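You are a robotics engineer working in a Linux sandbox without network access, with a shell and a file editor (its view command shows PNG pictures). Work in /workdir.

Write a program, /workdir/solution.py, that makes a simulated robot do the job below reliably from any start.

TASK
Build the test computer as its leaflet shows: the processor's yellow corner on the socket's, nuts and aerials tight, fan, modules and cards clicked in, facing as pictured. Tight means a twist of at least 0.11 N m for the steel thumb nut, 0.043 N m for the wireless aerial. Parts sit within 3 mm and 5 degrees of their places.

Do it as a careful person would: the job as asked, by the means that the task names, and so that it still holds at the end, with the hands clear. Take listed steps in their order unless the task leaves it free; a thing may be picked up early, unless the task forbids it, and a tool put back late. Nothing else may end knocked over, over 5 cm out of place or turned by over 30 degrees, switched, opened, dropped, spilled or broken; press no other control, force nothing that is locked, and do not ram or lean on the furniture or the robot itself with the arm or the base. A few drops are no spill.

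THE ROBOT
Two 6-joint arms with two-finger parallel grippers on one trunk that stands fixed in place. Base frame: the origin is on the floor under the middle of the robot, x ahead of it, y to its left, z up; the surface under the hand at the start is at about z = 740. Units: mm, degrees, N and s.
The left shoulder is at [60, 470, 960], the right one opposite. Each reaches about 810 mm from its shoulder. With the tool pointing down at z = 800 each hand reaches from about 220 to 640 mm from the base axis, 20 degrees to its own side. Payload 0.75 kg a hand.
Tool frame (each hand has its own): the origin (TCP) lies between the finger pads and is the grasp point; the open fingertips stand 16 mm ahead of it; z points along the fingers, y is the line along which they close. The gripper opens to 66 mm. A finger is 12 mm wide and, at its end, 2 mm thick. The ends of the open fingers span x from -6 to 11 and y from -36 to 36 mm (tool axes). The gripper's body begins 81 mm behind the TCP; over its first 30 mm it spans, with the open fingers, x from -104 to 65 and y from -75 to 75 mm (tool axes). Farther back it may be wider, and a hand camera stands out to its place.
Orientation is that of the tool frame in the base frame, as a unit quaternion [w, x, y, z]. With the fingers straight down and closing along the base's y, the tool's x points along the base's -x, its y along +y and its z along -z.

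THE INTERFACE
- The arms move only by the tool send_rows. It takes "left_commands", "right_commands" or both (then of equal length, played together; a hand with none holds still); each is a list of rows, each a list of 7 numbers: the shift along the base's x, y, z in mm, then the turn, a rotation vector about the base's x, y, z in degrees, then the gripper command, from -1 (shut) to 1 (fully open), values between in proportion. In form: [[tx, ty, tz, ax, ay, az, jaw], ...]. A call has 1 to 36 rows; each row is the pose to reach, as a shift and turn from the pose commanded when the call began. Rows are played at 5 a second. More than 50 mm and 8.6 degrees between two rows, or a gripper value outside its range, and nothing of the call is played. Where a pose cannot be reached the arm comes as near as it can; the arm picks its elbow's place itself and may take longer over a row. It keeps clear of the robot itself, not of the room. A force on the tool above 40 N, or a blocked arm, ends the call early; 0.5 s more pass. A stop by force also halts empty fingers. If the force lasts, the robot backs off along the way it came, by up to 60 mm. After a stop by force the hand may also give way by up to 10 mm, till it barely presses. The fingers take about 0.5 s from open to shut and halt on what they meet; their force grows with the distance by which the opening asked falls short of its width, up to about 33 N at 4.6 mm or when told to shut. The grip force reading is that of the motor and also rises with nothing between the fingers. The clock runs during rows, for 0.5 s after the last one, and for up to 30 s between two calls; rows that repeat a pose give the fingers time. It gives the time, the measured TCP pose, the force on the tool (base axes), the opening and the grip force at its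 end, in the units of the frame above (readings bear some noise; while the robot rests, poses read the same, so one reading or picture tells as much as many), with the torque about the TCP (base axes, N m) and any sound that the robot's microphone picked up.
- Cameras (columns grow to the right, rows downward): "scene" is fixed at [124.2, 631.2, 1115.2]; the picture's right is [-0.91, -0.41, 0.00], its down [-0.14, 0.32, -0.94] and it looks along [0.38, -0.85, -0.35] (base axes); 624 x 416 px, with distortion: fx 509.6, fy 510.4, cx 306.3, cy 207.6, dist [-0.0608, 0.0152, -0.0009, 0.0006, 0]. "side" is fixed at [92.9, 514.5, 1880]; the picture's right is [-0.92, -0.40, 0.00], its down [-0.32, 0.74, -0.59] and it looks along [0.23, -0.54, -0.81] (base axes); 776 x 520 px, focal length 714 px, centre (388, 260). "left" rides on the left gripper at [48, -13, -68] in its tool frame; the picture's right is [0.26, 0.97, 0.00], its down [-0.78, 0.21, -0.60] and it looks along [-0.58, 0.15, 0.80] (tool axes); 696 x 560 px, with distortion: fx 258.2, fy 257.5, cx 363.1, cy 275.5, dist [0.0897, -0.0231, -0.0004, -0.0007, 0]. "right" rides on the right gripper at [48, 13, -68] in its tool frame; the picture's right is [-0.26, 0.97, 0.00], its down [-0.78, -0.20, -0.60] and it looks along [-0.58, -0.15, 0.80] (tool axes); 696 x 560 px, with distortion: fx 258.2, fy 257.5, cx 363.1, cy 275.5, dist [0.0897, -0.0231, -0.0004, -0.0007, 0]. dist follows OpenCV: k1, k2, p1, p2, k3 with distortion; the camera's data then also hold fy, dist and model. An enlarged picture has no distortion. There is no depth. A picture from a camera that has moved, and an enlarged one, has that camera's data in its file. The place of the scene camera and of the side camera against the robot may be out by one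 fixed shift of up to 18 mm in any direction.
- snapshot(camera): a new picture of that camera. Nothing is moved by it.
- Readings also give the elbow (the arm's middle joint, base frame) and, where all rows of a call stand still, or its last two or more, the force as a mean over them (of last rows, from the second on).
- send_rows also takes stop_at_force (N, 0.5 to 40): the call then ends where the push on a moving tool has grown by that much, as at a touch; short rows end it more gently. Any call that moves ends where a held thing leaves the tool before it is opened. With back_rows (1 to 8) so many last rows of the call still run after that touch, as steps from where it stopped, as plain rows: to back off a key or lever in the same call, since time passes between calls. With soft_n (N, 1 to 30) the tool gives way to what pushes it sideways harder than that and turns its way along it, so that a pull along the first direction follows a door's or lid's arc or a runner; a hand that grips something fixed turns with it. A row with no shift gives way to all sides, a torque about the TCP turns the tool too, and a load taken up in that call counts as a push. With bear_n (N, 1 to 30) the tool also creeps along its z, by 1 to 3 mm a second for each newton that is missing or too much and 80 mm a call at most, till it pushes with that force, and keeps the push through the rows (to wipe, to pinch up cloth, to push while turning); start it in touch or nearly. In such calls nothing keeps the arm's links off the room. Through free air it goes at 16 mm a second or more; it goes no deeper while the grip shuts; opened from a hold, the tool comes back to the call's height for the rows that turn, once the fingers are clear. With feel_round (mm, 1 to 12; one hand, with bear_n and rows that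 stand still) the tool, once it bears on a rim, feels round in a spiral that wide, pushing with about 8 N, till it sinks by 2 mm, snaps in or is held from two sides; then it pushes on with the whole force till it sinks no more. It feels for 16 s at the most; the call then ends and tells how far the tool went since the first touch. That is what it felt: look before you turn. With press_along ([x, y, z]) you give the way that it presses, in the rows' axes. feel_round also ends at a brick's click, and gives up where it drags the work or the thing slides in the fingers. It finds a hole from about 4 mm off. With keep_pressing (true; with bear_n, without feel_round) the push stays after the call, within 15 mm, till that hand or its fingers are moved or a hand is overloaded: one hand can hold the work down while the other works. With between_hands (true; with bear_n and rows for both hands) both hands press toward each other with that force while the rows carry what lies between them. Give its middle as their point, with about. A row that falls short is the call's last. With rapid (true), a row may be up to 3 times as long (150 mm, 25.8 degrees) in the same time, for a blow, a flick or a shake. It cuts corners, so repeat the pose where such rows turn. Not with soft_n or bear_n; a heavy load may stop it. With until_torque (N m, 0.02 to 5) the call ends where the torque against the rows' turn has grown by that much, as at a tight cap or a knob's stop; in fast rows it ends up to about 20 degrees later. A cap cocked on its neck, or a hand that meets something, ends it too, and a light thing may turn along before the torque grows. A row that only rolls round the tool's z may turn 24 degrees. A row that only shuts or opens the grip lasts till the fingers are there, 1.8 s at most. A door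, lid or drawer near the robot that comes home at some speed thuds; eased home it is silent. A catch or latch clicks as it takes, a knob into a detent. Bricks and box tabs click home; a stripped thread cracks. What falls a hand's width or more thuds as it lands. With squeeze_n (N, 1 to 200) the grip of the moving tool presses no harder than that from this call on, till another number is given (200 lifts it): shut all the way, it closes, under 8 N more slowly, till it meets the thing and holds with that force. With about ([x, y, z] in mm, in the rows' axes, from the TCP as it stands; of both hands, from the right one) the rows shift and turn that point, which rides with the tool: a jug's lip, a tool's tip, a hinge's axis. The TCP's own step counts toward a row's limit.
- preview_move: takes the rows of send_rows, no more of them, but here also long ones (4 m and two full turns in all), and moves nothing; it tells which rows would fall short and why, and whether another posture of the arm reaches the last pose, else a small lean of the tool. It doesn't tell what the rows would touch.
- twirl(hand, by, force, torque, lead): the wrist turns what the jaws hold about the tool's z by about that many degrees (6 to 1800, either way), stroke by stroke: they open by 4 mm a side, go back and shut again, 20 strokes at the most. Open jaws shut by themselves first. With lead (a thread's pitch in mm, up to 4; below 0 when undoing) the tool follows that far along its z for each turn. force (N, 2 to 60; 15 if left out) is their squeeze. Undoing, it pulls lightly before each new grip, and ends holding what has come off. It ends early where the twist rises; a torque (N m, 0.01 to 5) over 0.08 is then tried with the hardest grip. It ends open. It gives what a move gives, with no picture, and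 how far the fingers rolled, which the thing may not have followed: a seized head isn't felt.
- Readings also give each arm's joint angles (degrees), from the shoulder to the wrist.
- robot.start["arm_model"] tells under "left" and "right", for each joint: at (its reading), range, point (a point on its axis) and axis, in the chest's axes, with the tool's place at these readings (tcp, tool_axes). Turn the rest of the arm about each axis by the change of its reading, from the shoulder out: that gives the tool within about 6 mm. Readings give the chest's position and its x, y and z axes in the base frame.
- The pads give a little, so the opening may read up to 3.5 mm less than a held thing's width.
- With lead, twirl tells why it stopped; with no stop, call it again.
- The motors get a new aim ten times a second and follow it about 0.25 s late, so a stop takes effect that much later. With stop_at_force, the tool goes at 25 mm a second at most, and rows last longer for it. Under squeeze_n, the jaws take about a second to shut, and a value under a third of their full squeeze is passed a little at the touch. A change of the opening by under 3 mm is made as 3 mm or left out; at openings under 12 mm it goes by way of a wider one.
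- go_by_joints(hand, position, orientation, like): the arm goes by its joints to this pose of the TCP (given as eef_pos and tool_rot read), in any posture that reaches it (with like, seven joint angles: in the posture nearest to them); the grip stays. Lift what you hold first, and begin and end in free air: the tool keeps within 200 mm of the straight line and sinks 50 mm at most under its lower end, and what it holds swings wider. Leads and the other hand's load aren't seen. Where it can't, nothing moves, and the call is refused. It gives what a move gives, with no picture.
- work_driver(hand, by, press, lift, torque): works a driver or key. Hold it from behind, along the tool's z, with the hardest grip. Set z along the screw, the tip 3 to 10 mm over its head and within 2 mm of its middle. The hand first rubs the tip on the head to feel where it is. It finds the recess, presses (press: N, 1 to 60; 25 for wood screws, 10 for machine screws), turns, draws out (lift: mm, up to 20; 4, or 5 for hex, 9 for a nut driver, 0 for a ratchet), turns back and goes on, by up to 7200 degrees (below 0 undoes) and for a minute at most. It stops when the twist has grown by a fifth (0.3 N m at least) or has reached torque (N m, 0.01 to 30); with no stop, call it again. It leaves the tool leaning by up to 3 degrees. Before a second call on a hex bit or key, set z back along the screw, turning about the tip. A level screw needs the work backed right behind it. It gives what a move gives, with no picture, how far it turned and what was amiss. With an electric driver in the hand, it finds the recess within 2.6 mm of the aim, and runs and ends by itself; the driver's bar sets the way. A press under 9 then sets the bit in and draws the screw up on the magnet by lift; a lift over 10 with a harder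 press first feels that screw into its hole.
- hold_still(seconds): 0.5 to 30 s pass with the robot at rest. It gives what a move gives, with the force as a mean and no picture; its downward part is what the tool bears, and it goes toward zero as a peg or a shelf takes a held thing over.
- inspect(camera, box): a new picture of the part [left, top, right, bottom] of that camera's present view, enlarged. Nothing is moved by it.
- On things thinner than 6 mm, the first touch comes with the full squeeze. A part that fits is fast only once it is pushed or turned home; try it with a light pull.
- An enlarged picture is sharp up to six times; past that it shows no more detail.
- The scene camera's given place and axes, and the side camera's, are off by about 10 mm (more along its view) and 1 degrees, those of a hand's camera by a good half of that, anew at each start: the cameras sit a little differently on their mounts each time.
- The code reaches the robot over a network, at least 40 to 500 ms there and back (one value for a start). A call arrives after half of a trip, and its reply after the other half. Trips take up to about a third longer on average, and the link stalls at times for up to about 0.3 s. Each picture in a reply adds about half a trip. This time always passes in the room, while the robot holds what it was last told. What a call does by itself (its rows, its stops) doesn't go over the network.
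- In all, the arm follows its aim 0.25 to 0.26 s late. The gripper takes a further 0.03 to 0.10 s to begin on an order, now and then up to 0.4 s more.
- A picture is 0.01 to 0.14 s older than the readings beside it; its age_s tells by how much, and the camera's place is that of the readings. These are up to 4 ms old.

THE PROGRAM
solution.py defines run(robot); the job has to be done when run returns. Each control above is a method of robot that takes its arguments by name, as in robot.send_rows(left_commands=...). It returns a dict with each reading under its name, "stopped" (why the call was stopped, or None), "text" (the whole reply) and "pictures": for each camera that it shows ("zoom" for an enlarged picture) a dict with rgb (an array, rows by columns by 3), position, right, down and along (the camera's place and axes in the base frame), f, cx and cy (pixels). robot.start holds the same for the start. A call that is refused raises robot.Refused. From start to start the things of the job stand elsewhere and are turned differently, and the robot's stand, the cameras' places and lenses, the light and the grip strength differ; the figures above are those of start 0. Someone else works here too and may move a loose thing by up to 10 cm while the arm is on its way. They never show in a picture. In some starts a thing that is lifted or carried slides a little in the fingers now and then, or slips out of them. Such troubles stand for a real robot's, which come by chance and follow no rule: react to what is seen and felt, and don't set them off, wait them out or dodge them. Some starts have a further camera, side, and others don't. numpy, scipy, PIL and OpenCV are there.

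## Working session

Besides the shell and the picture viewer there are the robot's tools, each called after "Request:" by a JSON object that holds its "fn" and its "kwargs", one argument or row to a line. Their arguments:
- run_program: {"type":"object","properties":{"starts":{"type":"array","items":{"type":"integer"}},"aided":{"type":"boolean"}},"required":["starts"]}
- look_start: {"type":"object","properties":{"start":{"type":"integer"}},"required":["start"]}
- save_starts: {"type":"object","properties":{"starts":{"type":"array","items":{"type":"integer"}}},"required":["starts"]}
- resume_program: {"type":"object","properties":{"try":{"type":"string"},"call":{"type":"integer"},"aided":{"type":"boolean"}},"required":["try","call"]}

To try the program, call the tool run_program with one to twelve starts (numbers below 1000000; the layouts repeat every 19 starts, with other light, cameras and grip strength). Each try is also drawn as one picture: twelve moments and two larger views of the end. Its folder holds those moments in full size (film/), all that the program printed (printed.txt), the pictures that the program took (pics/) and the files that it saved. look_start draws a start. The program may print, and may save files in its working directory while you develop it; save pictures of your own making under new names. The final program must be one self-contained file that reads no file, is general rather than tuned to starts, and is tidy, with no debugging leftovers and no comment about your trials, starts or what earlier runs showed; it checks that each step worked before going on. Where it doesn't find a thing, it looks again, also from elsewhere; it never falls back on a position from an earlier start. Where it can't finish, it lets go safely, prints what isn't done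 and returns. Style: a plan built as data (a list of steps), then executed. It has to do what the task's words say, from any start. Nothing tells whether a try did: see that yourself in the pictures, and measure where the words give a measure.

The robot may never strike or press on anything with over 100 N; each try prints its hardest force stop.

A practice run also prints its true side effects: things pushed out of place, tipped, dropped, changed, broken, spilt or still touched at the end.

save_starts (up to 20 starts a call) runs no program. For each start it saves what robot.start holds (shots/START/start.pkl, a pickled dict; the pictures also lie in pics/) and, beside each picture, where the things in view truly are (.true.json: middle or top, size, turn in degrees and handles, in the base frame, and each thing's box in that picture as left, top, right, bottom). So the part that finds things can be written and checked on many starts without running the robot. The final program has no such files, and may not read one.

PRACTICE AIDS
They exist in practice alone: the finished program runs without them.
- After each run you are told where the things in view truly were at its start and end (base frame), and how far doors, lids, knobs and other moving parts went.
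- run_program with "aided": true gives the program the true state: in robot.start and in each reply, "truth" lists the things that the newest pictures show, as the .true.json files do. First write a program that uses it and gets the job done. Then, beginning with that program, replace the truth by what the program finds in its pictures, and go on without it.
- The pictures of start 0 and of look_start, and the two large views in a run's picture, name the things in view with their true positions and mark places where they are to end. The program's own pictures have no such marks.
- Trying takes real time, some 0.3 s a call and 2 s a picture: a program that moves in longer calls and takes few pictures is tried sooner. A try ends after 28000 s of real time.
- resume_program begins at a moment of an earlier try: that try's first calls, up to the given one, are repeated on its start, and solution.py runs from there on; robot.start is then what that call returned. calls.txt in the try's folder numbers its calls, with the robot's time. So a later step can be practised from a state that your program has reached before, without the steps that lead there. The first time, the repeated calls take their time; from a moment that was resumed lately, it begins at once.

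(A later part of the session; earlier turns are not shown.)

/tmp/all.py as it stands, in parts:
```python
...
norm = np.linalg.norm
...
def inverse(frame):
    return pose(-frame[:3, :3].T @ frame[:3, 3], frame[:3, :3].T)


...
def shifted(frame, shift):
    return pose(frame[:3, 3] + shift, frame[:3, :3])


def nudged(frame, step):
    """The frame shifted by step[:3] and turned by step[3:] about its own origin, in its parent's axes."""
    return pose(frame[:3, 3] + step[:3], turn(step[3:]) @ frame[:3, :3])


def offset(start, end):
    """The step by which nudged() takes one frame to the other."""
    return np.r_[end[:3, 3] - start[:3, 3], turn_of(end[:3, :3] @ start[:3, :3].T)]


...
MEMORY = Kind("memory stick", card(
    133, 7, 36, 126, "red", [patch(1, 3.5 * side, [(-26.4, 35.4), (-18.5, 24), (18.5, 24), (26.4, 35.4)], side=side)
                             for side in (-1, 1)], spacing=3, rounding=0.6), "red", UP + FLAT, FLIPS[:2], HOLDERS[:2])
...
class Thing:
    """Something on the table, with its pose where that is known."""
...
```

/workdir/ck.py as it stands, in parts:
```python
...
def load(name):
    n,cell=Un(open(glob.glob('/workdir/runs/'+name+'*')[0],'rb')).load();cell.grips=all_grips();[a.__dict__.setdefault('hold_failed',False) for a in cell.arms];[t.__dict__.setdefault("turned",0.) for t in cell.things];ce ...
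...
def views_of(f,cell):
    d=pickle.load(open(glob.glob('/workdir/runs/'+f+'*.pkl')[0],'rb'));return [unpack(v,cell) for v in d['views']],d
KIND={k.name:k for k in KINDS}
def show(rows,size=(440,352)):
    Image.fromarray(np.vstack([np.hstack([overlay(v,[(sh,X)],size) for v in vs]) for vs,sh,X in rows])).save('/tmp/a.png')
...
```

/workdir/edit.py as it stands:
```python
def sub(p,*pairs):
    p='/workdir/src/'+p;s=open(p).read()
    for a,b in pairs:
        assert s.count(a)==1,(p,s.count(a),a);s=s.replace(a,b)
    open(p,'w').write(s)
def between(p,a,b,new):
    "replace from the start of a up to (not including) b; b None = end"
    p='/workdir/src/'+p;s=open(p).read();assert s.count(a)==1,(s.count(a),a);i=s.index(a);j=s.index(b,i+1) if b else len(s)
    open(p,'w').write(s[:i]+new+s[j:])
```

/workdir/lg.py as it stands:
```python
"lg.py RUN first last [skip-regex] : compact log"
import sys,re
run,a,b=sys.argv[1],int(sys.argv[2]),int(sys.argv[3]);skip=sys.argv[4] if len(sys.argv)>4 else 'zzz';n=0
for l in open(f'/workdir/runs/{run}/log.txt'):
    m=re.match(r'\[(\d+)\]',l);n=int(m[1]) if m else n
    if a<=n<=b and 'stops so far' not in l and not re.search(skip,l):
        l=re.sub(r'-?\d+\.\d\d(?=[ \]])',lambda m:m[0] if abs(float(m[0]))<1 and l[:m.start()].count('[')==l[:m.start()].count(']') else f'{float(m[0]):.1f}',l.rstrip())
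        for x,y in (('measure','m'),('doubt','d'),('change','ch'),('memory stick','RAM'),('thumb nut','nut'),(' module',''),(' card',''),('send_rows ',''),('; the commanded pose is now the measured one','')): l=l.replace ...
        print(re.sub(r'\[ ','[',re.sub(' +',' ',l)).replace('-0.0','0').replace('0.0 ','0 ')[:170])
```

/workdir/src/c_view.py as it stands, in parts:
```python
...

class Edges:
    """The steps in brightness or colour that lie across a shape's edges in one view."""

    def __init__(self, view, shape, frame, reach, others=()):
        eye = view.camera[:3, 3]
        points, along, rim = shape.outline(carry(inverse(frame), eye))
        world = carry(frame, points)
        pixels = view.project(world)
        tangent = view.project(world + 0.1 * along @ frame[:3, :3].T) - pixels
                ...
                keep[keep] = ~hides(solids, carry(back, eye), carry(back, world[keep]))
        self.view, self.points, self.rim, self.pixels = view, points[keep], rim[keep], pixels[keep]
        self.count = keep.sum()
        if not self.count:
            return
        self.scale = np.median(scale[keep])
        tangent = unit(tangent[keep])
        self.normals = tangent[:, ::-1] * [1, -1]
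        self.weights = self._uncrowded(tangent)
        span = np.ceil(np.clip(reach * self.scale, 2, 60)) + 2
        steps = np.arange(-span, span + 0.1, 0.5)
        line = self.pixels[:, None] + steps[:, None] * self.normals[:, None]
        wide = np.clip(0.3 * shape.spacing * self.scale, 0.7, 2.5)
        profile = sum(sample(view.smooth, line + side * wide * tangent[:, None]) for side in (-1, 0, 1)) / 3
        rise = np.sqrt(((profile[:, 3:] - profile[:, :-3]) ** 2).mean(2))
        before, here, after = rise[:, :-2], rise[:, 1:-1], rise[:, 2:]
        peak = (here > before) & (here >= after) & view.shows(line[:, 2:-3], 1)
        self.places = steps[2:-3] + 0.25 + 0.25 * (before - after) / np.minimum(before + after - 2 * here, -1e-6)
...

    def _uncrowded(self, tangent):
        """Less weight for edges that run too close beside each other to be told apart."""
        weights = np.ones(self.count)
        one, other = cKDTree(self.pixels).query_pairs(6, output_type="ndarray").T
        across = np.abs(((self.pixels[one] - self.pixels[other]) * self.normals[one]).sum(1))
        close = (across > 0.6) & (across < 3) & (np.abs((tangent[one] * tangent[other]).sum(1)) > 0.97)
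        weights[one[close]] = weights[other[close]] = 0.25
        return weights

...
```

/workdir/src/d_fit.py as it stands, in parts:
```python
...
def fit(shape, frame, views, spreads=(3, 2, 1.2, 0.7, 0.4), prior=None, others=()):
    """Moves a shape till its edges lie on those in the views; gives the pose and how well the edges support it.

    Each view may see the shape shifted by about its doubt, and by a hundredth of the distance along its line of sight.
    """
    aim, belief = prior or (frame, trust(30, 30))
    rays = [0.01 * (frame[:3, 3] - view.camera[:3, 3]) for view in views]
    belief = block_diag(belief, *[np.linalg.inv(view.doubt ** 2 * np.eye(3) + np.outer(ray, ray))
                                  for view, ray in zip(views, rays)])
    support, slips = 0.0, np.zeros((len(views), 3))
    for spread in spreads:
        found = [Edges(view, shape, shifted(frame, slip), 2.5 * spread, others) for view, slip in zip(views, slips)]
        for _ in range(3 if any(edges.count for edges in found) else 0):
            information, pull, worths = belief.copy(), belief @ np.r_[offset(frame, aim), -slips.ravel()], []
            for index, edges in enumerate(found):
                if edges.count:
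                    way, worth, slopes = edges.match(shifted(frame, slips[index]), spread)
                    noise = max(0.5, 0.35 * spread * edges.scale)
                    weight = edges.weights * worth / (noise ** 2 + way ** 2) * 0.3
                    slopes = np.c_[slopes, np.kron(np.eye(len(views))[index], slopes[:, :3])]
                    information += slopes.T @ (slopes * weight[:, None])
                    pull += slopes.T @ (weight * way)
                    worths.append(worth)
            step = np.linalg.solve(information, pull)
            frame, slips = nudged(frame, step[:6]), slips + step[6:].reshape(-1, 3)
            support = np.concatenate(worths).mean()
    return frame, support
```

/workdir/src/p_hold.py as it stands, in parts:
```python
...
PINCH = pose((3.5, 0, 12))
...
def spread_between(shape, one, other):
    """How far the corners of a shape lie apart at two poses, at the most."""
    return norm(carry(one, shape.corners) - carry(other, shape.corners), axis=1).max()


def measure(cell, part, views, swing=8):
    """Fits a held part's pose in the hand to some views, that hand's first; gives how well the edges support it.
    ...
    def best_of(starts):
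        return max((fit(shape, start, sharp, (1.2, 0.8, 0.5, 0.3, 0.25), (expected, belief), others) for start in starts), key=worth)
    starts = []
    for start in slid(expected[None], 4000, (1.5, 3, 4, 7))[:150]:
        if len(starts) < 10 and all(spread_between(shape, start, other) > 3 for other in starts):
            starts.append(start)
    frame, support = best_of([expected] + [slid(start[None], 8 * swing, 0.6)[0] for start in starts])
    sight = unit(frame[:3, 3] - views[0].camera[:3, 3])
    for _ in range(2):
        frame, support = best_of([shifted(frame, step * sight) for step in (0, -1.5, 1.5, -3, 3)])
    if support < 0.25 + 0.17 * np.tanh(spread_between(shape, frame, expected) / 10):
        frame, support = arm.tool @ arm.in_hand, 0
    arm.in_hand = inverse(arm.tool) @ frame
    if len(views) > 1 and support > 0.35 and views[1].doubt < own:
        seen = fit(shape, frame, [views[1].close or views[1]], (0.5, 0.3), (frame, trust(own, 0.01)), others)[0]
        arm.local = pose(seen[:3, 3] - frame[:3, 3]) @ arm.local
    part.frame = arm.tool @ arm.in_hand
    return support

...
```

View /tmp/b.png

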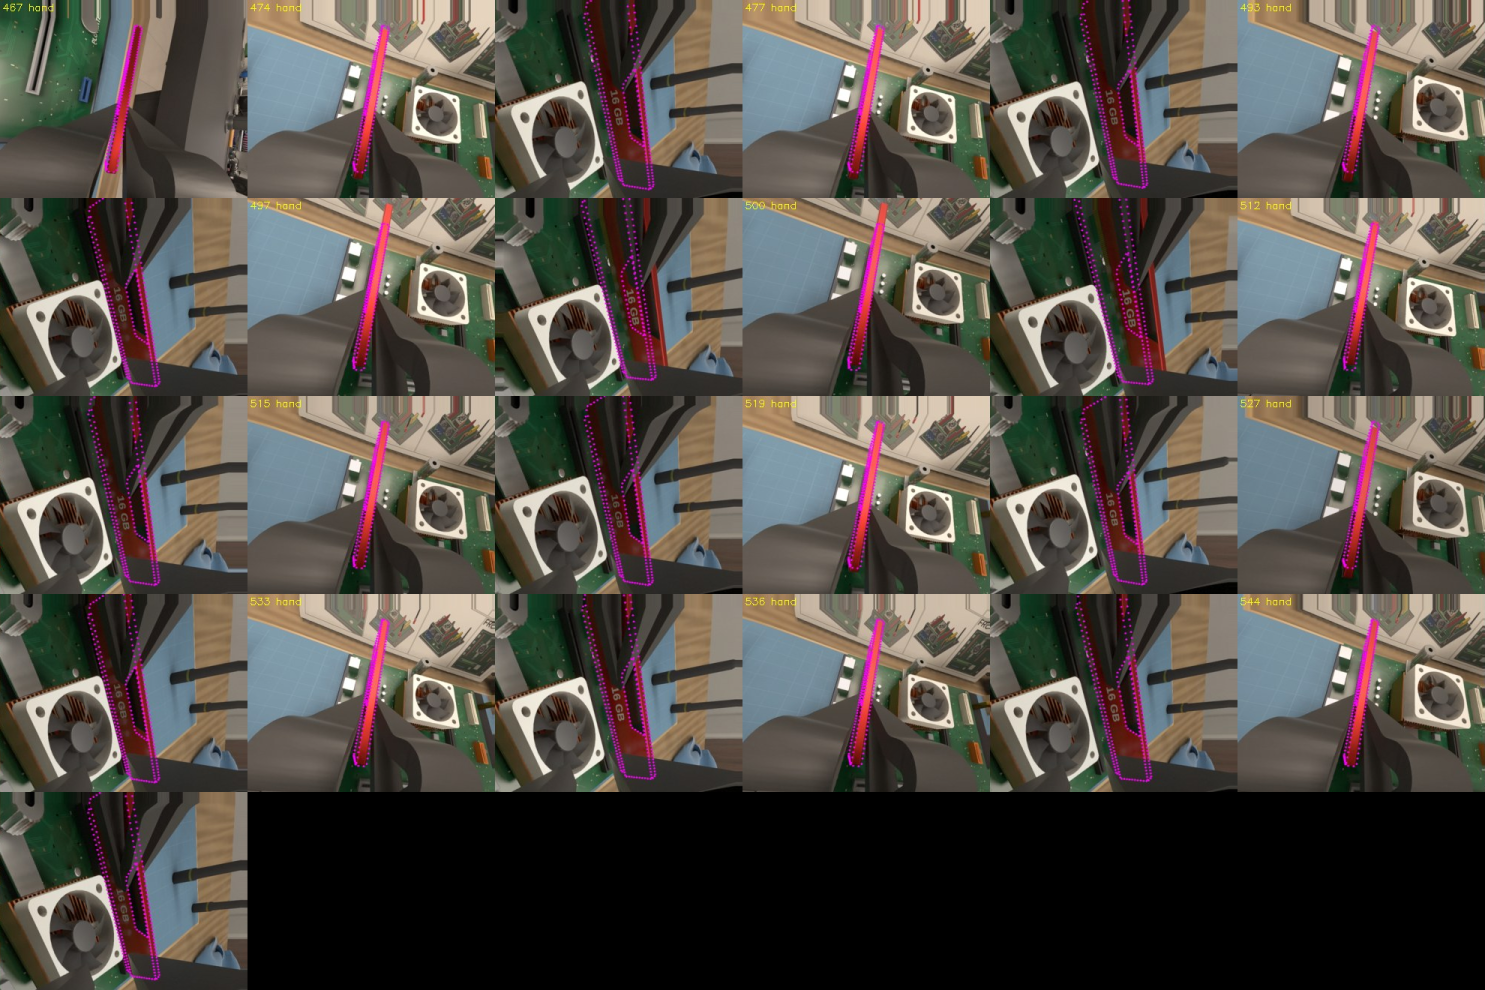

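View /tmp/a.png

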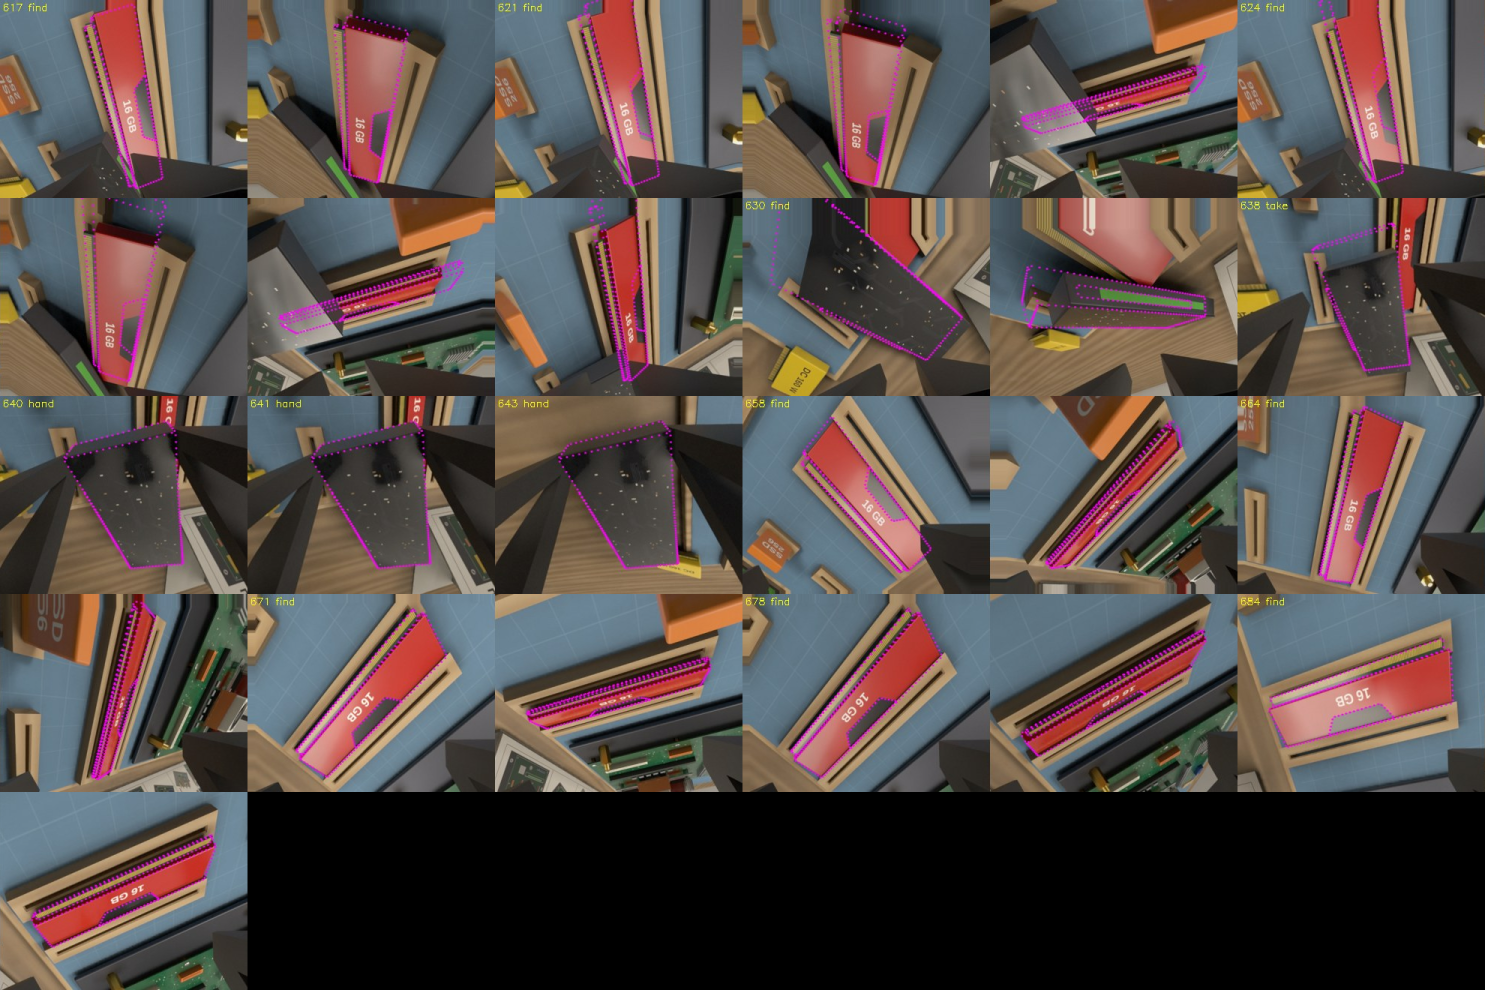

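```bash
cd /workdir && cat > t.py <<'E'
from ck import *
cell=load('040_start4/ck_0467')
rows=[]
for n in ('0477','0497'):
    vs,d=views_of(f'040_start4/dbg/{n}_hand',cell)
    X=d['tool']@d['in_hand']
    rows.append(([v.close or v for v in vs],MEMORY.shape,X))
    print([v.close is not None for v in vs])
show(rows,(750,600))
E
./py t.py
```

```text
[False, True]
[False, True]
```

View /tmp/a.png

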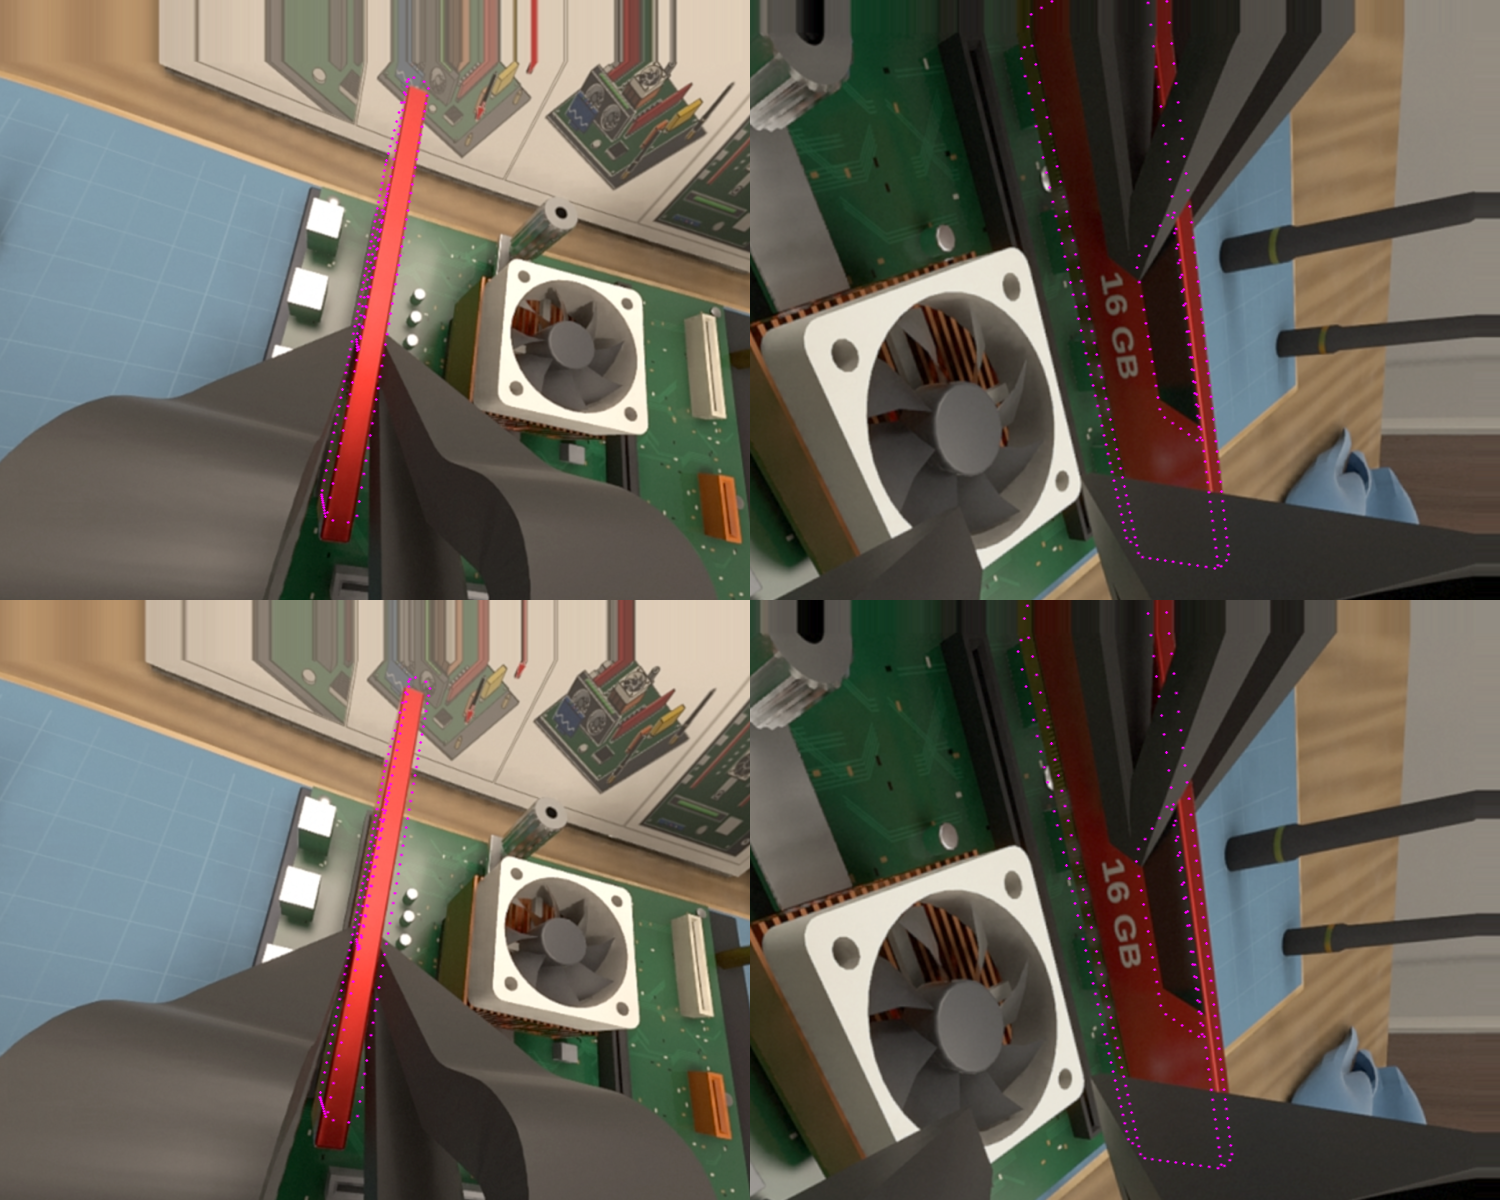

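```bash
cd /workdir && cat src/b_shape.py; cat tfind.py
```

```text
from a_geom import *


# ---------------------------------------------------------------- shapes

def box(x, y, size_x, size_y, low, high, colour=None):
    return np.array([x, y, (low + high) / 2, size_x / 2, size_y / 2, (high - low) / 2, 0]), colour


def rod(x, y, diameter, low, high, colour=None, foot=None):
    """An upright rod; with foot, it is so much thicker at its lower end."""
    return np.array([x, y, (low + high) / 2, diameter / 2, diameter / 2, (high - low) / 2, (foot or diameter) / 2]), colour


def patch(axis, level, corners, colour=None, side=1):
    """A flat mark on the face across an axis; the corners give the two other coordinates."""
    return np.insert(np.array(corners, float), axis, level, axis=1), side * np.eye(3)[axis], colour


def oblong(u, v, size_u, size_v):
    return [(u + a * size_u / 2, v + b * size_v / 2) for a, b in ((-1, -1), (1, -1), (1, 1), (-1, 1))]


def ring(u, v, diameter):
    angles = np.linspace(0, 2 * np.pi, int(np.clip(2.5 * diameter, 14, 48)), endpoint=False)
    return np.c_[u + diameter / 2 * np.cos(angles), v + diameter / 2 * np.sin(angles)]


def pick_some(count, total):
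    return np.random.default_rng(0).permutation(total)[:count]


def depth_in(solids, points):
    """Signed distance of each point to each solid (negative inside)."""
    local = np.abs(points[:, None] - solids[:, :3])
    beyond = local - solids[:, 3:6]
    rods = solids[:, 6] > 0
    if rods.any():
        beyond[:, rods, 0] = np.hypot(local[:, rods, 0], local[:, rods, 1]) - solids[rods, 3]
        beyond[:, rods, 1] = -1e3
    return norm(np.maximum(beyond, 0), axis=2) + np.minimum(beyond.max(2), 0)


def hides(solids, eye, points, margin=-0.25):
    """Which points the solids, grown by a margin, hide from the eye."""
    ray = eye - points
    ray = np.where(np.abs(ray) < 1e-6, 1e-6, ray)[:, None].astype(np.float32)
    start = (points[:, None] - solids[:, :3]).astype(np.float32)
    half = np.maximum(solids[:, 3:6] + margin, 0.01).astype(np.float32)
    middle, width = -start / ray, half / np.abs(ray)
    enter, leave = middle - width, middle + width
    rods = solids[:, 6] > 0
    if rods.any():
        flat, across = start[:, rods, :2], ray[..., :2]
        length = (across ** 2).sum(2)
        nearest = -(flat * across).sum(2) / length
        chord = half[rods, 0] ** 2 - ((flat + nearest[..., None] * across) ** 2).sum(2)
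        chord = np.sign(chord) * np.sqrt(np.abs(chord) / length)
        enter[:, rods, 0], leave[:, rods, 0] = nearest - chord, nearest + chord
    return (np.maximum(enter.max(2), 0) < np.minimum(leave.min(2), 1)).any(1)


class Shape:
    """Boxes and upright rods with flat marks on them, sampled along their edges and over their faces."""

    def __init__(self, solids, marks=(), spacing=2.5, rounding=0.0):
        self.solids = np.array([solid for solid, _ in solids])
        self.spacing, self.rounding = spacing, rounding
        self.low = (self.solids[:, :3] - self.solids[:, 3:6]).min(0)
        self.high = (self.solids[:, :3] + self.solids[:, 3:6]).max(0)
        self.middle, self.radius = (self.low + self.high) / 2, norm(self.high - self.low) / 2
        self.corners = np.array(list(itertools.product(*zip(self.low, self.high))))
        edges, faces, self.flanks = [], [], []
        for solid, colour in solids:
            (self._add_rod if solid[6] else self._add_box)(solid, colour, edges, faces)
        self.points = np.vstack([face[0] for face in faces])
        self.normals = np.vstack([np.broadcast_to(face[1], face[0].shape) for face in faces])
        self.colours = np.concatenate([[face[2] or ""] * len(face[0]) for face in faces]).astype("U8")
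        for corners, normal, colour in marks:
            self._add_mark(corners, normal, colour, edges)
        outside = depth_in(self.solids, self.points + 0.3 * self.normals).min(1) > 0
        self.points, self.normals, self.colours = self.points[outside], self.normals[outside], self.colours[outside]
        self.edges = np.vstack(edges)
        self.skin = np.vstack([self.points, self.edges[:, 0]])
        cells = np.unique((self.skin // 7).astype(int), axis=0, return_index=True)[1]
        self.balls = np.c_[self.skin[cells], np.full(len(cells), 4.5)]
        body = self.edges[depth_in(self.solids[[colour != "gold" for _, colour in solids]], self.edges[:, 0]).min(1) < 1, 0]
        middles = np.vstack([solid[:3] + side * np.diag(solid[3:6]) for solid, colour in solids for side in (-1, 1)
                             if colour != "gold"])
        self.feet = np.insert(np.vstack([body[pick_some(60, len(body))], middles]), 3, 0, axis=1)

    def _line(self, start, end, one, other):
        """Rows of point, direction and the normals of the two faces that meet there."""
        count = max(1, int(round(norm(end - start) / self.spacing)))
        points = start + np.outer((np.arange(count) + 0.5) / count, end - start)
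        return np.stack(np.broadcast_arrays(points, unit(end - start), one, other), 1)

    def _spread(self, half):
        count = max(1, int(round(half / self.spacing)))
        return ((np.arange(count) + 0.5) / count * 2 - 1) * half

    def _add_box(self, solid, colour, edges, faces):
        middle, half = solid[:3], solid[3:6]
        for axis in range(3):
            along, one, other = np.roll(np.eye(3), -axis, 0)
            for a, b in itertools.product((-1, 1), repeat=2):
                corner = middle + (a * one + b * other) * half
                edges.append(self._line(corner - along * half, corner + along * half, a * one, b * other))
            grid = np.array([u * one + v * other for u in self._spread(half @ one) for v in self._spread(half @ other)])
            faces += [(middle + side * along * half + grid, side * along, colour) for side in (-1, 1)]

    def _add_rod(self, solid, colour, edges, faces):
        middle, up = solid[:3], np.array([0, 0, 1.0])
        out = np.insert(unit(ring(0, 0, 2 * solid[3])), 2, 0, axis=1)
        for side, radius in ((-1, solid[6]), (1, solid[3])):
            end = middle + side * up * solid[5]
            edges.append(np.stack(np.broadcast_arrays(end + out * radius, np.cross(up, out), out, side * up), 1))
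            faces.append((end + out[::3] * radius * 0.7, side * up, colour))
        levels = self._spread(solid[5])
        radii = np.interp(levels, (-solid[5], solid[5]), solid[[6, 3]])
        faces += [(middle + level * up + out[::2] * radius, out[::2], colour) for level, radius in zip(levels, radii)]
        self.flanks.append((np.stack(np.broadcast_arrays(middle + levels[:, None] * up, up, up, up), 1), radii))

    def _add_mark(self, corners, normal, colour, edges):
        edges += [self._line(a, b, normal, normal) for a, b in zip(corners, np.roll(corners, -1, 0))]
        inward = np.cross(normal, np.roll(corners, -1, 0) - corners)
        inward *= np.sign((corners.mean(0) - corners[0]) @ inward[0])
        on_face = np.abs((self.points - corners[0]) @ normal) < 0.8
        within = (((self.points[:, None] - corners) * unit(inward)).sum(2) > -1).all(1)
        keep = ~(on_face & within)
        inner = corners.mean(0) + np.concatenate([(corners - corners.mean(0))[::1 + len(corners) // 8] * share
                                                  for share in (0.3, 0.6)])
        self.points = np.vstack([self.points[keep], inner])
        self.normals = np.vstack([self.normals[keep], np.broadcast_to(normal, inner.shape)])
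        self.colours = np.concatenate([self.colours[keep], [colour or ""] * len(inner)])

    def outline(self, eye):
        """Points and directions of the edges that an eye sees, and which of them lie on the silhouette."""
        edges = [self.edges]
        for line, radii in self.flanks:
            toward = (eye - line[0, 0]) * [1, 1, 0]
            share = radii[0] / max(norm(toward), radii[0] + 1e-3)
            for side in (-1, 1):
                out = unit(toward) * share + side * np.cross([0, 0, 1], unit(toward)) * np.sqrt(1 - share ** 2)
                edges.append(np.stack(np.broadcast_arrays(line[:, 0] + np.outer(radii, out), line[:, 1],
                                                          unit(toward), -unit(toward)), 1))
        points, along, one, other = np.vstack(edges).transpose(1, 0, 2)
        ray = unit(eye - points)
        facing = np.stack([(one * ray).sum(1), (other * ray).sum(1)])
        rim = facing.min(0) < 0.02
        seen = facing.max(0) > 0.03
        seen[seen] = ~hides(self.solids, eye, points[seen])
        if self.rounding:
            out = unit(np.cross(along, ray))
            out *= np.sign((out * (one + other)).sum(1, keepdims=True))
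            corner = np.abs((one * other).sum(1, keepdims=True)) < 0.5
            points = points + corner * self.rounding * (np.where(rim[:, None], out, unit(one + other)) - one - other)
        return points[seen], along[seen], rim[seen]
from ck import *
cell=load('037_start0/ck_0594_loose');res={}
SH={k:v for k,v in NAMED.items() if isinstance(v,Shape)}
for f in sorted(glob.glob('/workdir/runs/'+sys.argv[1]+'/dbg/*find.pkl')):
    vs,d=views_of(f[14:-4],cell);k=KIND[d['kind']];known=[(SH[a],b) for a,b in d['known'] if a in SH];c=carry(d['hint'],k.shape.middle)
    s=Search(vs,known,[(FLOOR,np.eye(4),.6)]+[(a,b,{id(MAINBOARD):.4,id(TRAY):1,id(DECK):1}.get(id(a),0.)) for a,b in known],c[:2]-130,c[:2]+130)
    t0=time.time();q,X=s.find(k,[d['hint']]);q0=s.weigh(k,d['found'],(.5,))[0];m=apart(X@pose(k.shape.middle),d['found']@pose(k.shape.middle))
    if abs(q-q0)>.03 or m[0]>1: print(f[14:-9],k.name,f'{q0:.2f} -> {q:.2f} moved {m[0]:.1f} {m[1]:.0f} tilt',tilt(d['found']),tilt(X),f'{time.time()-t0:.1f}s')
```

```bash
cd /workdir && ./py - <<'E'
from edit import *
sub('c_view.py',('''        self.weights = self._uncrowded(tangent)
''','''        self.rarity = self._rarity(tangent)
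        self.weights = self._uncrowded(tangent) * self.rarity
'''),('''    def _uncrowded(self, tangent):''','''    def _rarity(self, tangent):
        """More weight for edges that run a way that few others do, such as the ends of a long thing."""
        squares = (tangent @ tangent[::1 + self.count // 80].T) ** 2
        rarity = ((squares ** 4).mean(1) + 0.01) ** -RARE
        return rarity / rarity.mean()

    def _uncrowded(self, tangent):'''),('class Edges:','RARE=0.6\nclass Edges:'))
sub('d_fit.py',('worths.append(worth)','worths.append(worth * edges.rarity)'))
E
cat > tmeasure.py <<'E'
"replay saved in-hand measurements with made-up slides: tmeasure.py rundir first last [kind]"
from ck import *
import time
run=sys.argv[1];cell=load(run+'/ck_');rows=[]
for f in sorted(glob.glob(f'runs/{run}/dbg/*_hand.pkl')):
    if not int(sys.argv[2])<=int(f[-13:-9])<=int(sys.argv[3]): continue
    line=[]
    for RARE in (0,.6):
      out=[];ref=None;t0=time.time();rng=np.random.default_rng(1)
      for k in range(3):
        vs,d=views_of(f[5:-4],cell);arm=vs[0].arm;kind=KIND[d['kind']]
        part=Thing(kind.name,kind.shape,d['tool']@d['in_hand'],kind)
        class A: pass
        a=A();a.local=np.eye(4);a.tool=d['tool'];a.grip=d['grip'];a.in_hand=d['in_hand'] if k==0 else PINCH@nudged(np.eye(4),rng.normal(size=6)*[3,0,4,0,6,0])@inverse(PINCH)@ref
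        part.holder=a;vs[0].arm=a;hiders=lambda c,p:d['others']
        s=measure(cell,part,vs)
        if k==0: ref=a.in_hand;out.append(f'{s:.2f} {offset(np.eye(4),inverse(PINCH)@ref@d["grip"]@PINCH)[[0,2,4]].round(1)}');X=part.frame
        else: out.append(f'{spread_between(kind.shape,ref,a.in_hand):.1f}')
      line+=out+['|']
    rows.append(([v.close or v for v in (vs*2)[:2]],kind.shape,X))
    print(f[-13:-9],d['kind'][:8],len(vs),*line)
show(rows[:2],(600,480))
E
./py tmeasure.py 040_start4 470 610
```

```text
0474 memory s 2 0.52 [ 1.9 -0.7 -0.8] 1.5 1.5 | 0.52 [ 1.9 -0.7 -0.8] 1.5 1.5 |
0477 memory s 2 0.50 [ 3.4  1.5 -0.3] 2.9 1.1 | 0.50 [ 3.4  1.5 -0.3] 2.9 1.1 |
0493 memory s 2 0.45 [ 3.8  2.8 -1. ] 1.5 4.9 | 0.45 [ 3.8  2.8 -1. ] 1.5 4.9 |
0497 memory s 2 0.32 [5.3 0.9 0.4] 13.4 21.6 | 0.32 [5.3 0.9 0.4] 13.4 21.6 |
0500 memory s 2 0.46 [-10.3   2.4  -0.8] 3.5 1.6 | 0.46 [-10.3   2.4  -0.8] 3.5 1.6 |
0512 memory s 2 0.53 [ 1.3 -0.6 -0.5] 1.3 1.3 | 0.53 [ 1.3 -0.6 -0.5] 1.3 1.3 |
0515 memory s 2 0.51 [ 1.3 -0.5 -0.3] 4.9 0.0 | 0.51 [ 1.3 -0.5 -0.3] 4.9 0.0 |
0519 memory s 2 0.55 [ 1.7 -0.8 -0.7] 0.0 0.9 | 0.55 [ 1.7 -0.8 -0.7] 0.0 0.9 |
0527 memory s 2 0.44 [ 3.   1.3 -1.3] 2.5 1.3 | 0.44 [ 3.   1.3 -1.3] 2.5 1.3 |
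0533 memory s 2 0.57 [ 3.2 -3.3 -3.2] 0.0 2.3 | 0.57 [ 3.2 -3.3 -3.2] 0.0 2.3 |
0536 memory s 2 0.56 [ 3.4 -3.5 -3.1] 0.0 1.1 | 0.56 [ 3.4 -3.5 -3.1] 0.0 1.1 |
0544 memory s 2 0.51 [ 3.3 -3.1 -3.3] 0.0 0.0 | 0.51 [ 3.3 -3.1 -3.3] 0.0 0.0 |
0554 memory s 2 0.72 [ 3.6 -5.6 -3.5] 0.0 0.0 | 0.72 [ 3.6 -5.6 -3.5] 0.0 0.0 |
0566 memory s 1 0.76 [ 0.4  0.5 -0.2] 0.3 0.3 | 0.76 [ 0.4  0.5 -0.2] 0.3 0.3 |
0573 memory s 2 0.62 [0.5 0.6 0.3] 0.1 0.2 | 0.62 [0.5 0.6 0.3] 0.1 0.2 |
0583 memory s 1 0.67 [ 0.3 -0.1 -0.2] 0.1 0.4 | 0.67 [ 0.3 -0.1 -0.2] 0.1 0.4 |
0592 memory s 2 0.57 [ 1.7 -0.5 -0.5] 0.1 0.1 | 0.57 [ 1.7 -0.5 -0.5] 0.1 0.1 |
0604 memory s 2 0.51 [ 2.3 -0.2 -0.8] 1.5 0.0 | 0.51 [ 2.3 -0.2 -0.8] 1.5 0.0 |
```

```bash
cd /workdir && sed -i 's/^import time/import time,ck/; s/for RARE in (0,.6):/for ck.RARE in (0,.5,.8):/; s/;hiders=lambda/;ck.hiders=lambda/' tmeasure.py && ./py tmeasure.py 040_start4 470 610
```

```text
0474 memory s 2 0.50 [ 4.   2.3 -0.2] 1.8 1.9 | 0.51 [ 1.9 -0.7 -0.8] 1.5 2.2 | 0.53 [ 1.9 -0.7 -0.8] 2.1 0.0 |
0477 memory s 2 0.50 [ 4.5  2.2 -0.9] 3.3 2.5 | 0.50 [ 3.5  1.5 -0.3] 3.4 3.0 | 0.48 [ 3.5  1.5 -0.3] 3.0 3.0 |
0493 memory s 2 0.49 [ 5.3  3.5 -0.5] 1.6 1.6 | 0.46 [ 3.8  2.8 -1. ] 1.5 5.7 | 0.51 [ 2.  -0.5 -0.4] 4.1 5.5 |
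0497 memory s 2 0.52 [-10.5   2.6  -1. ] 1.2 2.3 | 0.32 [5.3 1.  0.4] 15.5 15.5 | 0.33 [5.  0.6 0.2] 24.5 18.3 |
0500 memory s 2 0.52 [-11.1   2.   -1.1] 6.1 0.1 | 0.48 [-8.9  4.6 -1. ] 2.4 3.5 | 0.53 [-12.2   5.7  -1. ] 0.2 0.1 |
0512 memory s 2 0.47 [-0.6 -3.  -0.6] 4.1 3.2 | 0.52 [ 1.3 -0.6 -0.5] 1.3 1.3 | 0.42 [-0.2 -0.5  4.1] 5.8 5.8 |
0515 memory s 2 0.48 [ 1.5 -0.5 -0.6] 1.3 0.5 | 0.50 [ 1.3 -0.5 -0.3] 0.0 5.4 | 0.55 [ 1.3 -0.5 -0.3] 7.5 0.0 |
0519 memory s 2 0.55 [ 3.3  0.9 -1.2] 0.1 3.8 | 0.55 [ 1.8 -0.8 -0.7] 2.6 0.0 | 0.57 [ 1.7 -0.8 -0.6] 0.0 0.7 |
0527 memory s 2 0.49 [ 5.2  3.1 -0.8] 6.2 6.2 | 0.44 [ 3.   1.3 -1.3] 7.2 6.8 | 0.43 [ 3.   1.3 -1.4] 4.2 1.3 |
0533 memory s 2 0.55 [ 2.9 -3.7 -3.2] 0.1 5.7 | 0.56 [ 3.2 -3.3 -3.2] 0.0 1.2 | 0.56 [ 3.5 -3.3 -3.5] 1.4 0.9 |
0536 memory s 2 0.54 [ 3.1 -3.9 -3.1] 0.6 0.0 | 0.55 [ 3.4 -3.5 -3.1] 0.0 0.0 | 0.58 [ 3.4 -3.5 -3.1] 1.1 1.1 |
0544 memory s 2 0.50 [ 3.3 -3.1 -3.3] 0.0 0.0 | 0.51 [ 3.3 -3.1 -3.3] 0.0 0.0 | 0.51 [ 3.3 -3.1 -3.3] 0.0 0.7 |
0554 memory s 2 0.72 [ 3.5 -5.6 -3.5] 0.0 0.0 | 0.72 [ 3.5 -5.6 -3.5] 0.0 0.0 | 0.73 [ 3.6 -5.6 -3.5] 0.0 0.0 |
0566 memory s 1 0.76 [ 0.4  0.5 -0.2] 0.3 0.3 | 0.76 [ 0.4  0.5 -0.2] 0.4 0.4 | 0.76 [ 0.4  0.5 -0.2] 0.4 0.4 |
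0573 memory s 2 0.59 [0.5 0.6 0.2] 0.1 0.1 | 0.61 [0.5 0.6 0.3] 0.1 0.1 | 0.65 [0.5 0.5 0.3] 0.1 0.1 |
0583 memory s 1 0.64 [ 0.3 -0.1 -0.2] 0.1 6.1 | 0.66 [ 0.3 -0.1 -0.2] 0.1 0.3 | 0.70 [ 0.4 -0.1 -0.2] 0.1 0.4 |
0592 memory s 2 0.51 [ 1.8 -0.3 -0.4] 0.1 0.0 | 0.55 [ 1.7 -0.5 -0.4] 0.1 0.1 | 0.61 [ 1.6 -0.5 -0.5] 0.3 0.0 |
0604 memory s 2 0.48 [ 1.7 -0.2 -0.6] 0.3 0.7 | 0.54 [ 1.5 -0.4 -0.6] 0.8 0.8 | 0.53 [ 2.2 -0.1 -0.5] 0.9 0.9 |
```

View /tmp/a.png

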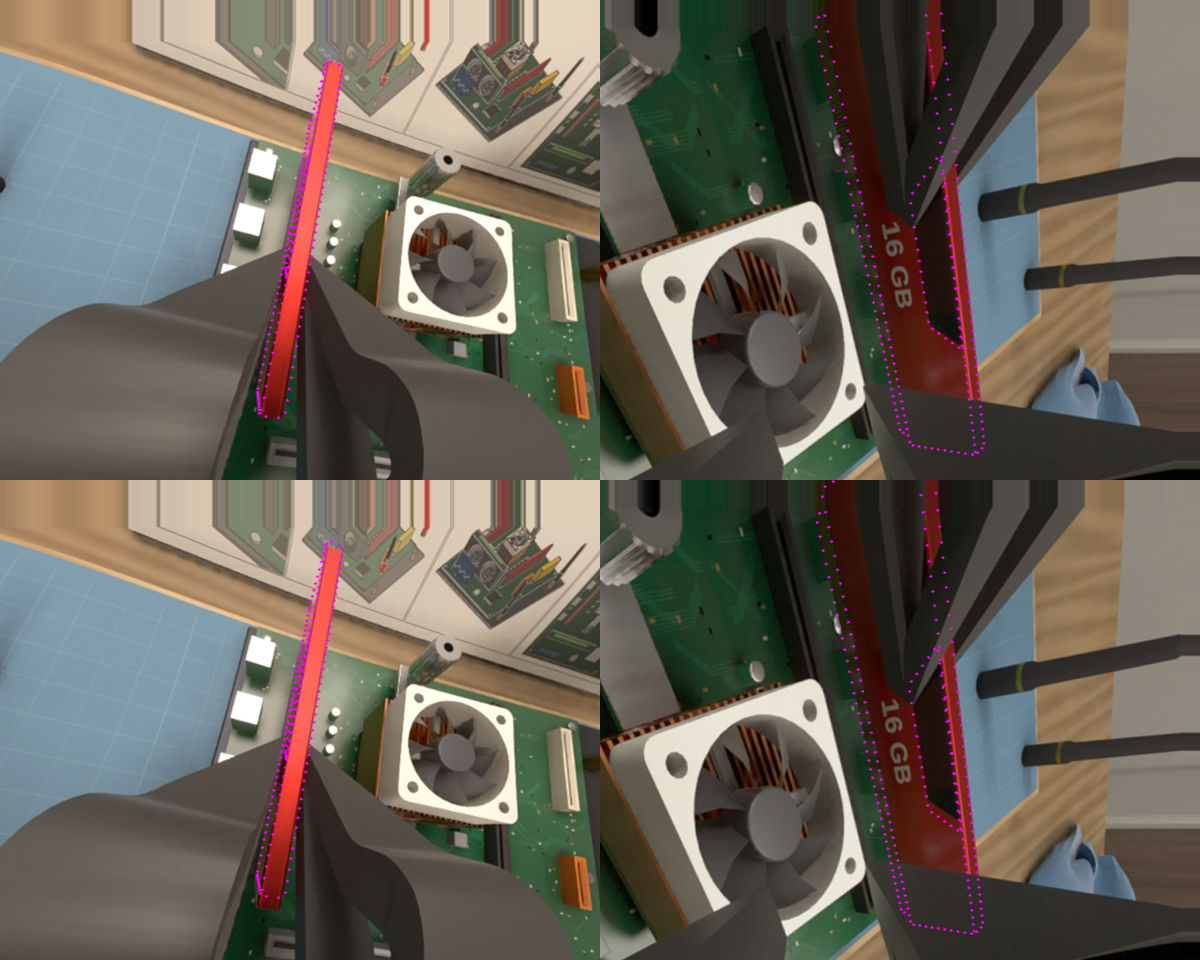

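```bash
cd /workdir && ./py - <<'E'
from edit import *
sub('b_shape.py',('count = max(1, int(round(norm(end - start) / self.spacing)))','length = norm(end - start)\n        count = max(1, round(length / self.spacing), min(4, int(length / 1.7)))'))
sub('p_hold.py',('''    for _ in range(2):
        frame, support = best_of([shifted(frame, step * sight) for step in (0, -1.5, 1.5, -3, 3)])
''','''    for way in (sight, frame[:3, np.argmax(shape.high - shape.low)], sight):
        frame, support = best_of([shifted(frame, step * way) for step in (0, -1.5, 1.5, -3, 3)])
'''))
E
sed -i 's/for ck.RARE in (0,.5,.8):/for ck.RARE in (0,.7):/' tmeasure.py; nproc; (./py tmeasure.py 040_start4 470 610 > /tmp/t1 & ./py tmeasure.py 040_start13 0 600 > /tmp/t2 & ./py tmeasure.py 040_start13 601 1300 > /tmp/t3 & wait); cat /tmp/t1; cat /tmp/t2 /tmp/t3 | awk '{print}' | cut -c1-120 | wc -l
```

```text
2
0474 memory s 2 0.51 [ 3.2  1.1 -1. ] 0.0 1.1 | 0.53 [ 2.  -0.6 -0.8] 0.0 0.0 |
0477 memory s 2 0.53 [ 1.8 -1.3 -0.1] 0.1 3.0 | 0.53 [ 2.1 -0.8 -0.8] 1.0 1.0 |
0493 memory s 2 0.47 [ 4.2  3.4 -1. ] 6.3 6.3 | 0.49 [ 2.1 -0.4 -0.4] 8.2 8.7 |
0497 memory s 2 0.51 [-5.4  8.8 -1. ] 1.1 1.1 | 0.32 [4.9 0.3 0.4] 15.3 14.8 |
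0500 memory s 2 0.52 [-9.9  3.5 -1. ] 8.3 9.2 | 0.53 [-12.1   5.8  -1. ] 1.6 7.4 |
0512 memory s 2 0.50 [ 1.3 -0.6 -0.5] 1.6 1.0 | 0.54 [ 0.9 -0.7  0. ] 1.6 1.5 |
0515 memory s 2 0.48 [ 1.2 -0.6 -0.3] 2.2 0.1 | 0.54 [ 1.2 -0.6 -0.3] 0.0 0.0 |
0519 memory s 2 0.53 [ 2.9  0.8 -0.7] 2.0 2.1 | 0.57 [ 1.5 -0.8 -0.4] 0.0 1.0 |
0527 memory s 2 0.48 [ 5.   3.  -0.8] 6.2 1.9 | 0.51 [ 1.4 -0.5 -1.3] 0.0 8.2 |
0533 memory s 2 0.54 [ 6.4  0.8 -3.5] 5.4 1.0 | 0.56 [ 3.4 -3.3 -3.5] 0.9 0.9 |
0536 memory s 2 0.54 [ 3.4 -3.4 -3.1] 0.0 0.0 | 0.58 [ 3.4 -3.5 -3.1] 0.9 0.0 |
0544 memory s 2 0.51 [ 3.9 -2.3 -3.3] 6.7 1.0 | 0.52 [ 3.3 -3.1 -3.3] 0.7 0.0 |
0554 memory s 2 0.72 [ 3.6 -5.6 -3.5] 0.1 0.0 | 0.73 [ 3.7 -5.6 -3.6] 0.0 0.0 |
0566 memory s 1 0.76 [ 0.4  0.5 -0.2] 0.3 0.3 | 0.76 [ 0.4  0.5 -0.2] 0.3 0.4 |
0573 memory s 2 0.60 [0.5 1.5 0.4] 0.1 0.1 | 0.63 [0.5 2.7 0.4] 1.1 0.2 |
0583 memory s 1 0.64 [ 0.3 -0.1 -0.2] 0.2 0.4 | 0.69 [ 0.3 -0.1 -0.2] 0.0 0.5 |
0592 memory s 2 0.51 [ 1.8 -0.3 -0.5] 0.3 0.1 | 0.58 [ 1.7 -0.5 -0.4] 0.1 0.2 |
0604 memory s 2 0.47 [ 1.8 -0.1 -0.6] 0.4 4.7 | 0.51 [ 2.2 -0.2 -0.5] 0.0 0.8 |
78
```

```bash
cd /workdir && cat /tmp/t2 /tmp/t3 | ./py -c "
import sys,re,numpy as np
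A=[];B=[]
for l in sys.stdin:
    h=l[:17];p=l[17:].split('|');v=[[float(x) for x in re.findall(r'-?\d+\.?\d*',q)][-6:] for q in p[:2]]
    A.append(v[0]);B.append(v[1])
    if np.abs(np.subtract(v[0],v[1])[1:4]).max()>1 or max(v[1][4:])>2: print(l.rstrip())
for X in (A,B):
    X=np.array(X);print('sup',X[:,0].mean().round(3),'bad',(X[:,4:]>1.5).mean().round(3),np.median(X[:,4:]))
"; ./py lg.py 040_start13 70 135 'press|land' | cut -c1-150
```

```text
0380 aerial 1 0.61 [ 0.6 -0.6  0.1] 12.4 0.4 | 0.63 [ 0.6 -0.6  0.1] 14.1 2.1 |
[73] find processor 0.68 [-119.9 199.8 24.5] tilt 0.4 moved 0.2 0 twins [0.7 0.6 0.6 0.6]
[73] plan processor right put down 0.4s 18.6 R:put down R:set in
[87] shut right gap 34.7 force 32.9
[87] take processor right tilt 40 open 56 sup 0.76 refit [-0.1 0.3 -0.3 -0.3 -0.2 0.1] gap 34.7/36.0 miss [1.4 0.8 3.9 0.2 -0.3 -0.3]
[90] m processor sup 0.62 gap 34.7 ch [-0.4 0.6 1.6 -0.3 0.3 0.3] d [0.7]
[90] plan processor right set in 0.0s 2.9
[90] set_in right tilt 40.19999999999999
[96] m processor sup 0.61 gap 34.7 ch [0.6 -0.2 -1.2 0.3 -0.5 0.1] d [0.1 0.1]
!! processor into its socket: the processor has shifted in the right hand
[96] plan processor right put down 0.2s 14.2 R:put down R:set in
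[99] m processor sup 0.65 gap 34.7 ch [-0.8 -0.3 0.7 0.1 0.9 -0.5] d [0.7]
[114] find processor 0.66 [0.4 -391.0 2.2] tilt 0.3 moved 1.4 0 twins [0.7 0.5 0.5 0.5]
[114] plan processor right set in 0.0s 6.3
[125] shut right gap 38.6 force 33.3
[125] take processor right tilt 40 open 56 sup 0.73 refit [-0.4 -0.5 -0.4 0.1 0.1 -0.1] gap 38.6/36.0 miss [0.9 -0.1 0.2 0 -0.2 -0.1]
[128] m processor sup 0.72 gap 38.6 ch [0.4 0 0.5 0 -0.8 -0.2] d [0.7]
[128] plan processor right set in 0.0s 1.6
[128] set_in right tilt 41.0Traceback (most recent call last):
  File "<string>", line 7, in <module>
    if np.abs(np.subtract(v[0],v[1])[1:4]).max()>1 or max(v[1][4:])>2: print(l.rstrip())
              ~~~~~~~~~~~^^^^^^^^^^^
ValueError: operands could not be broadcast together with shapes (5,) (6,) 
```

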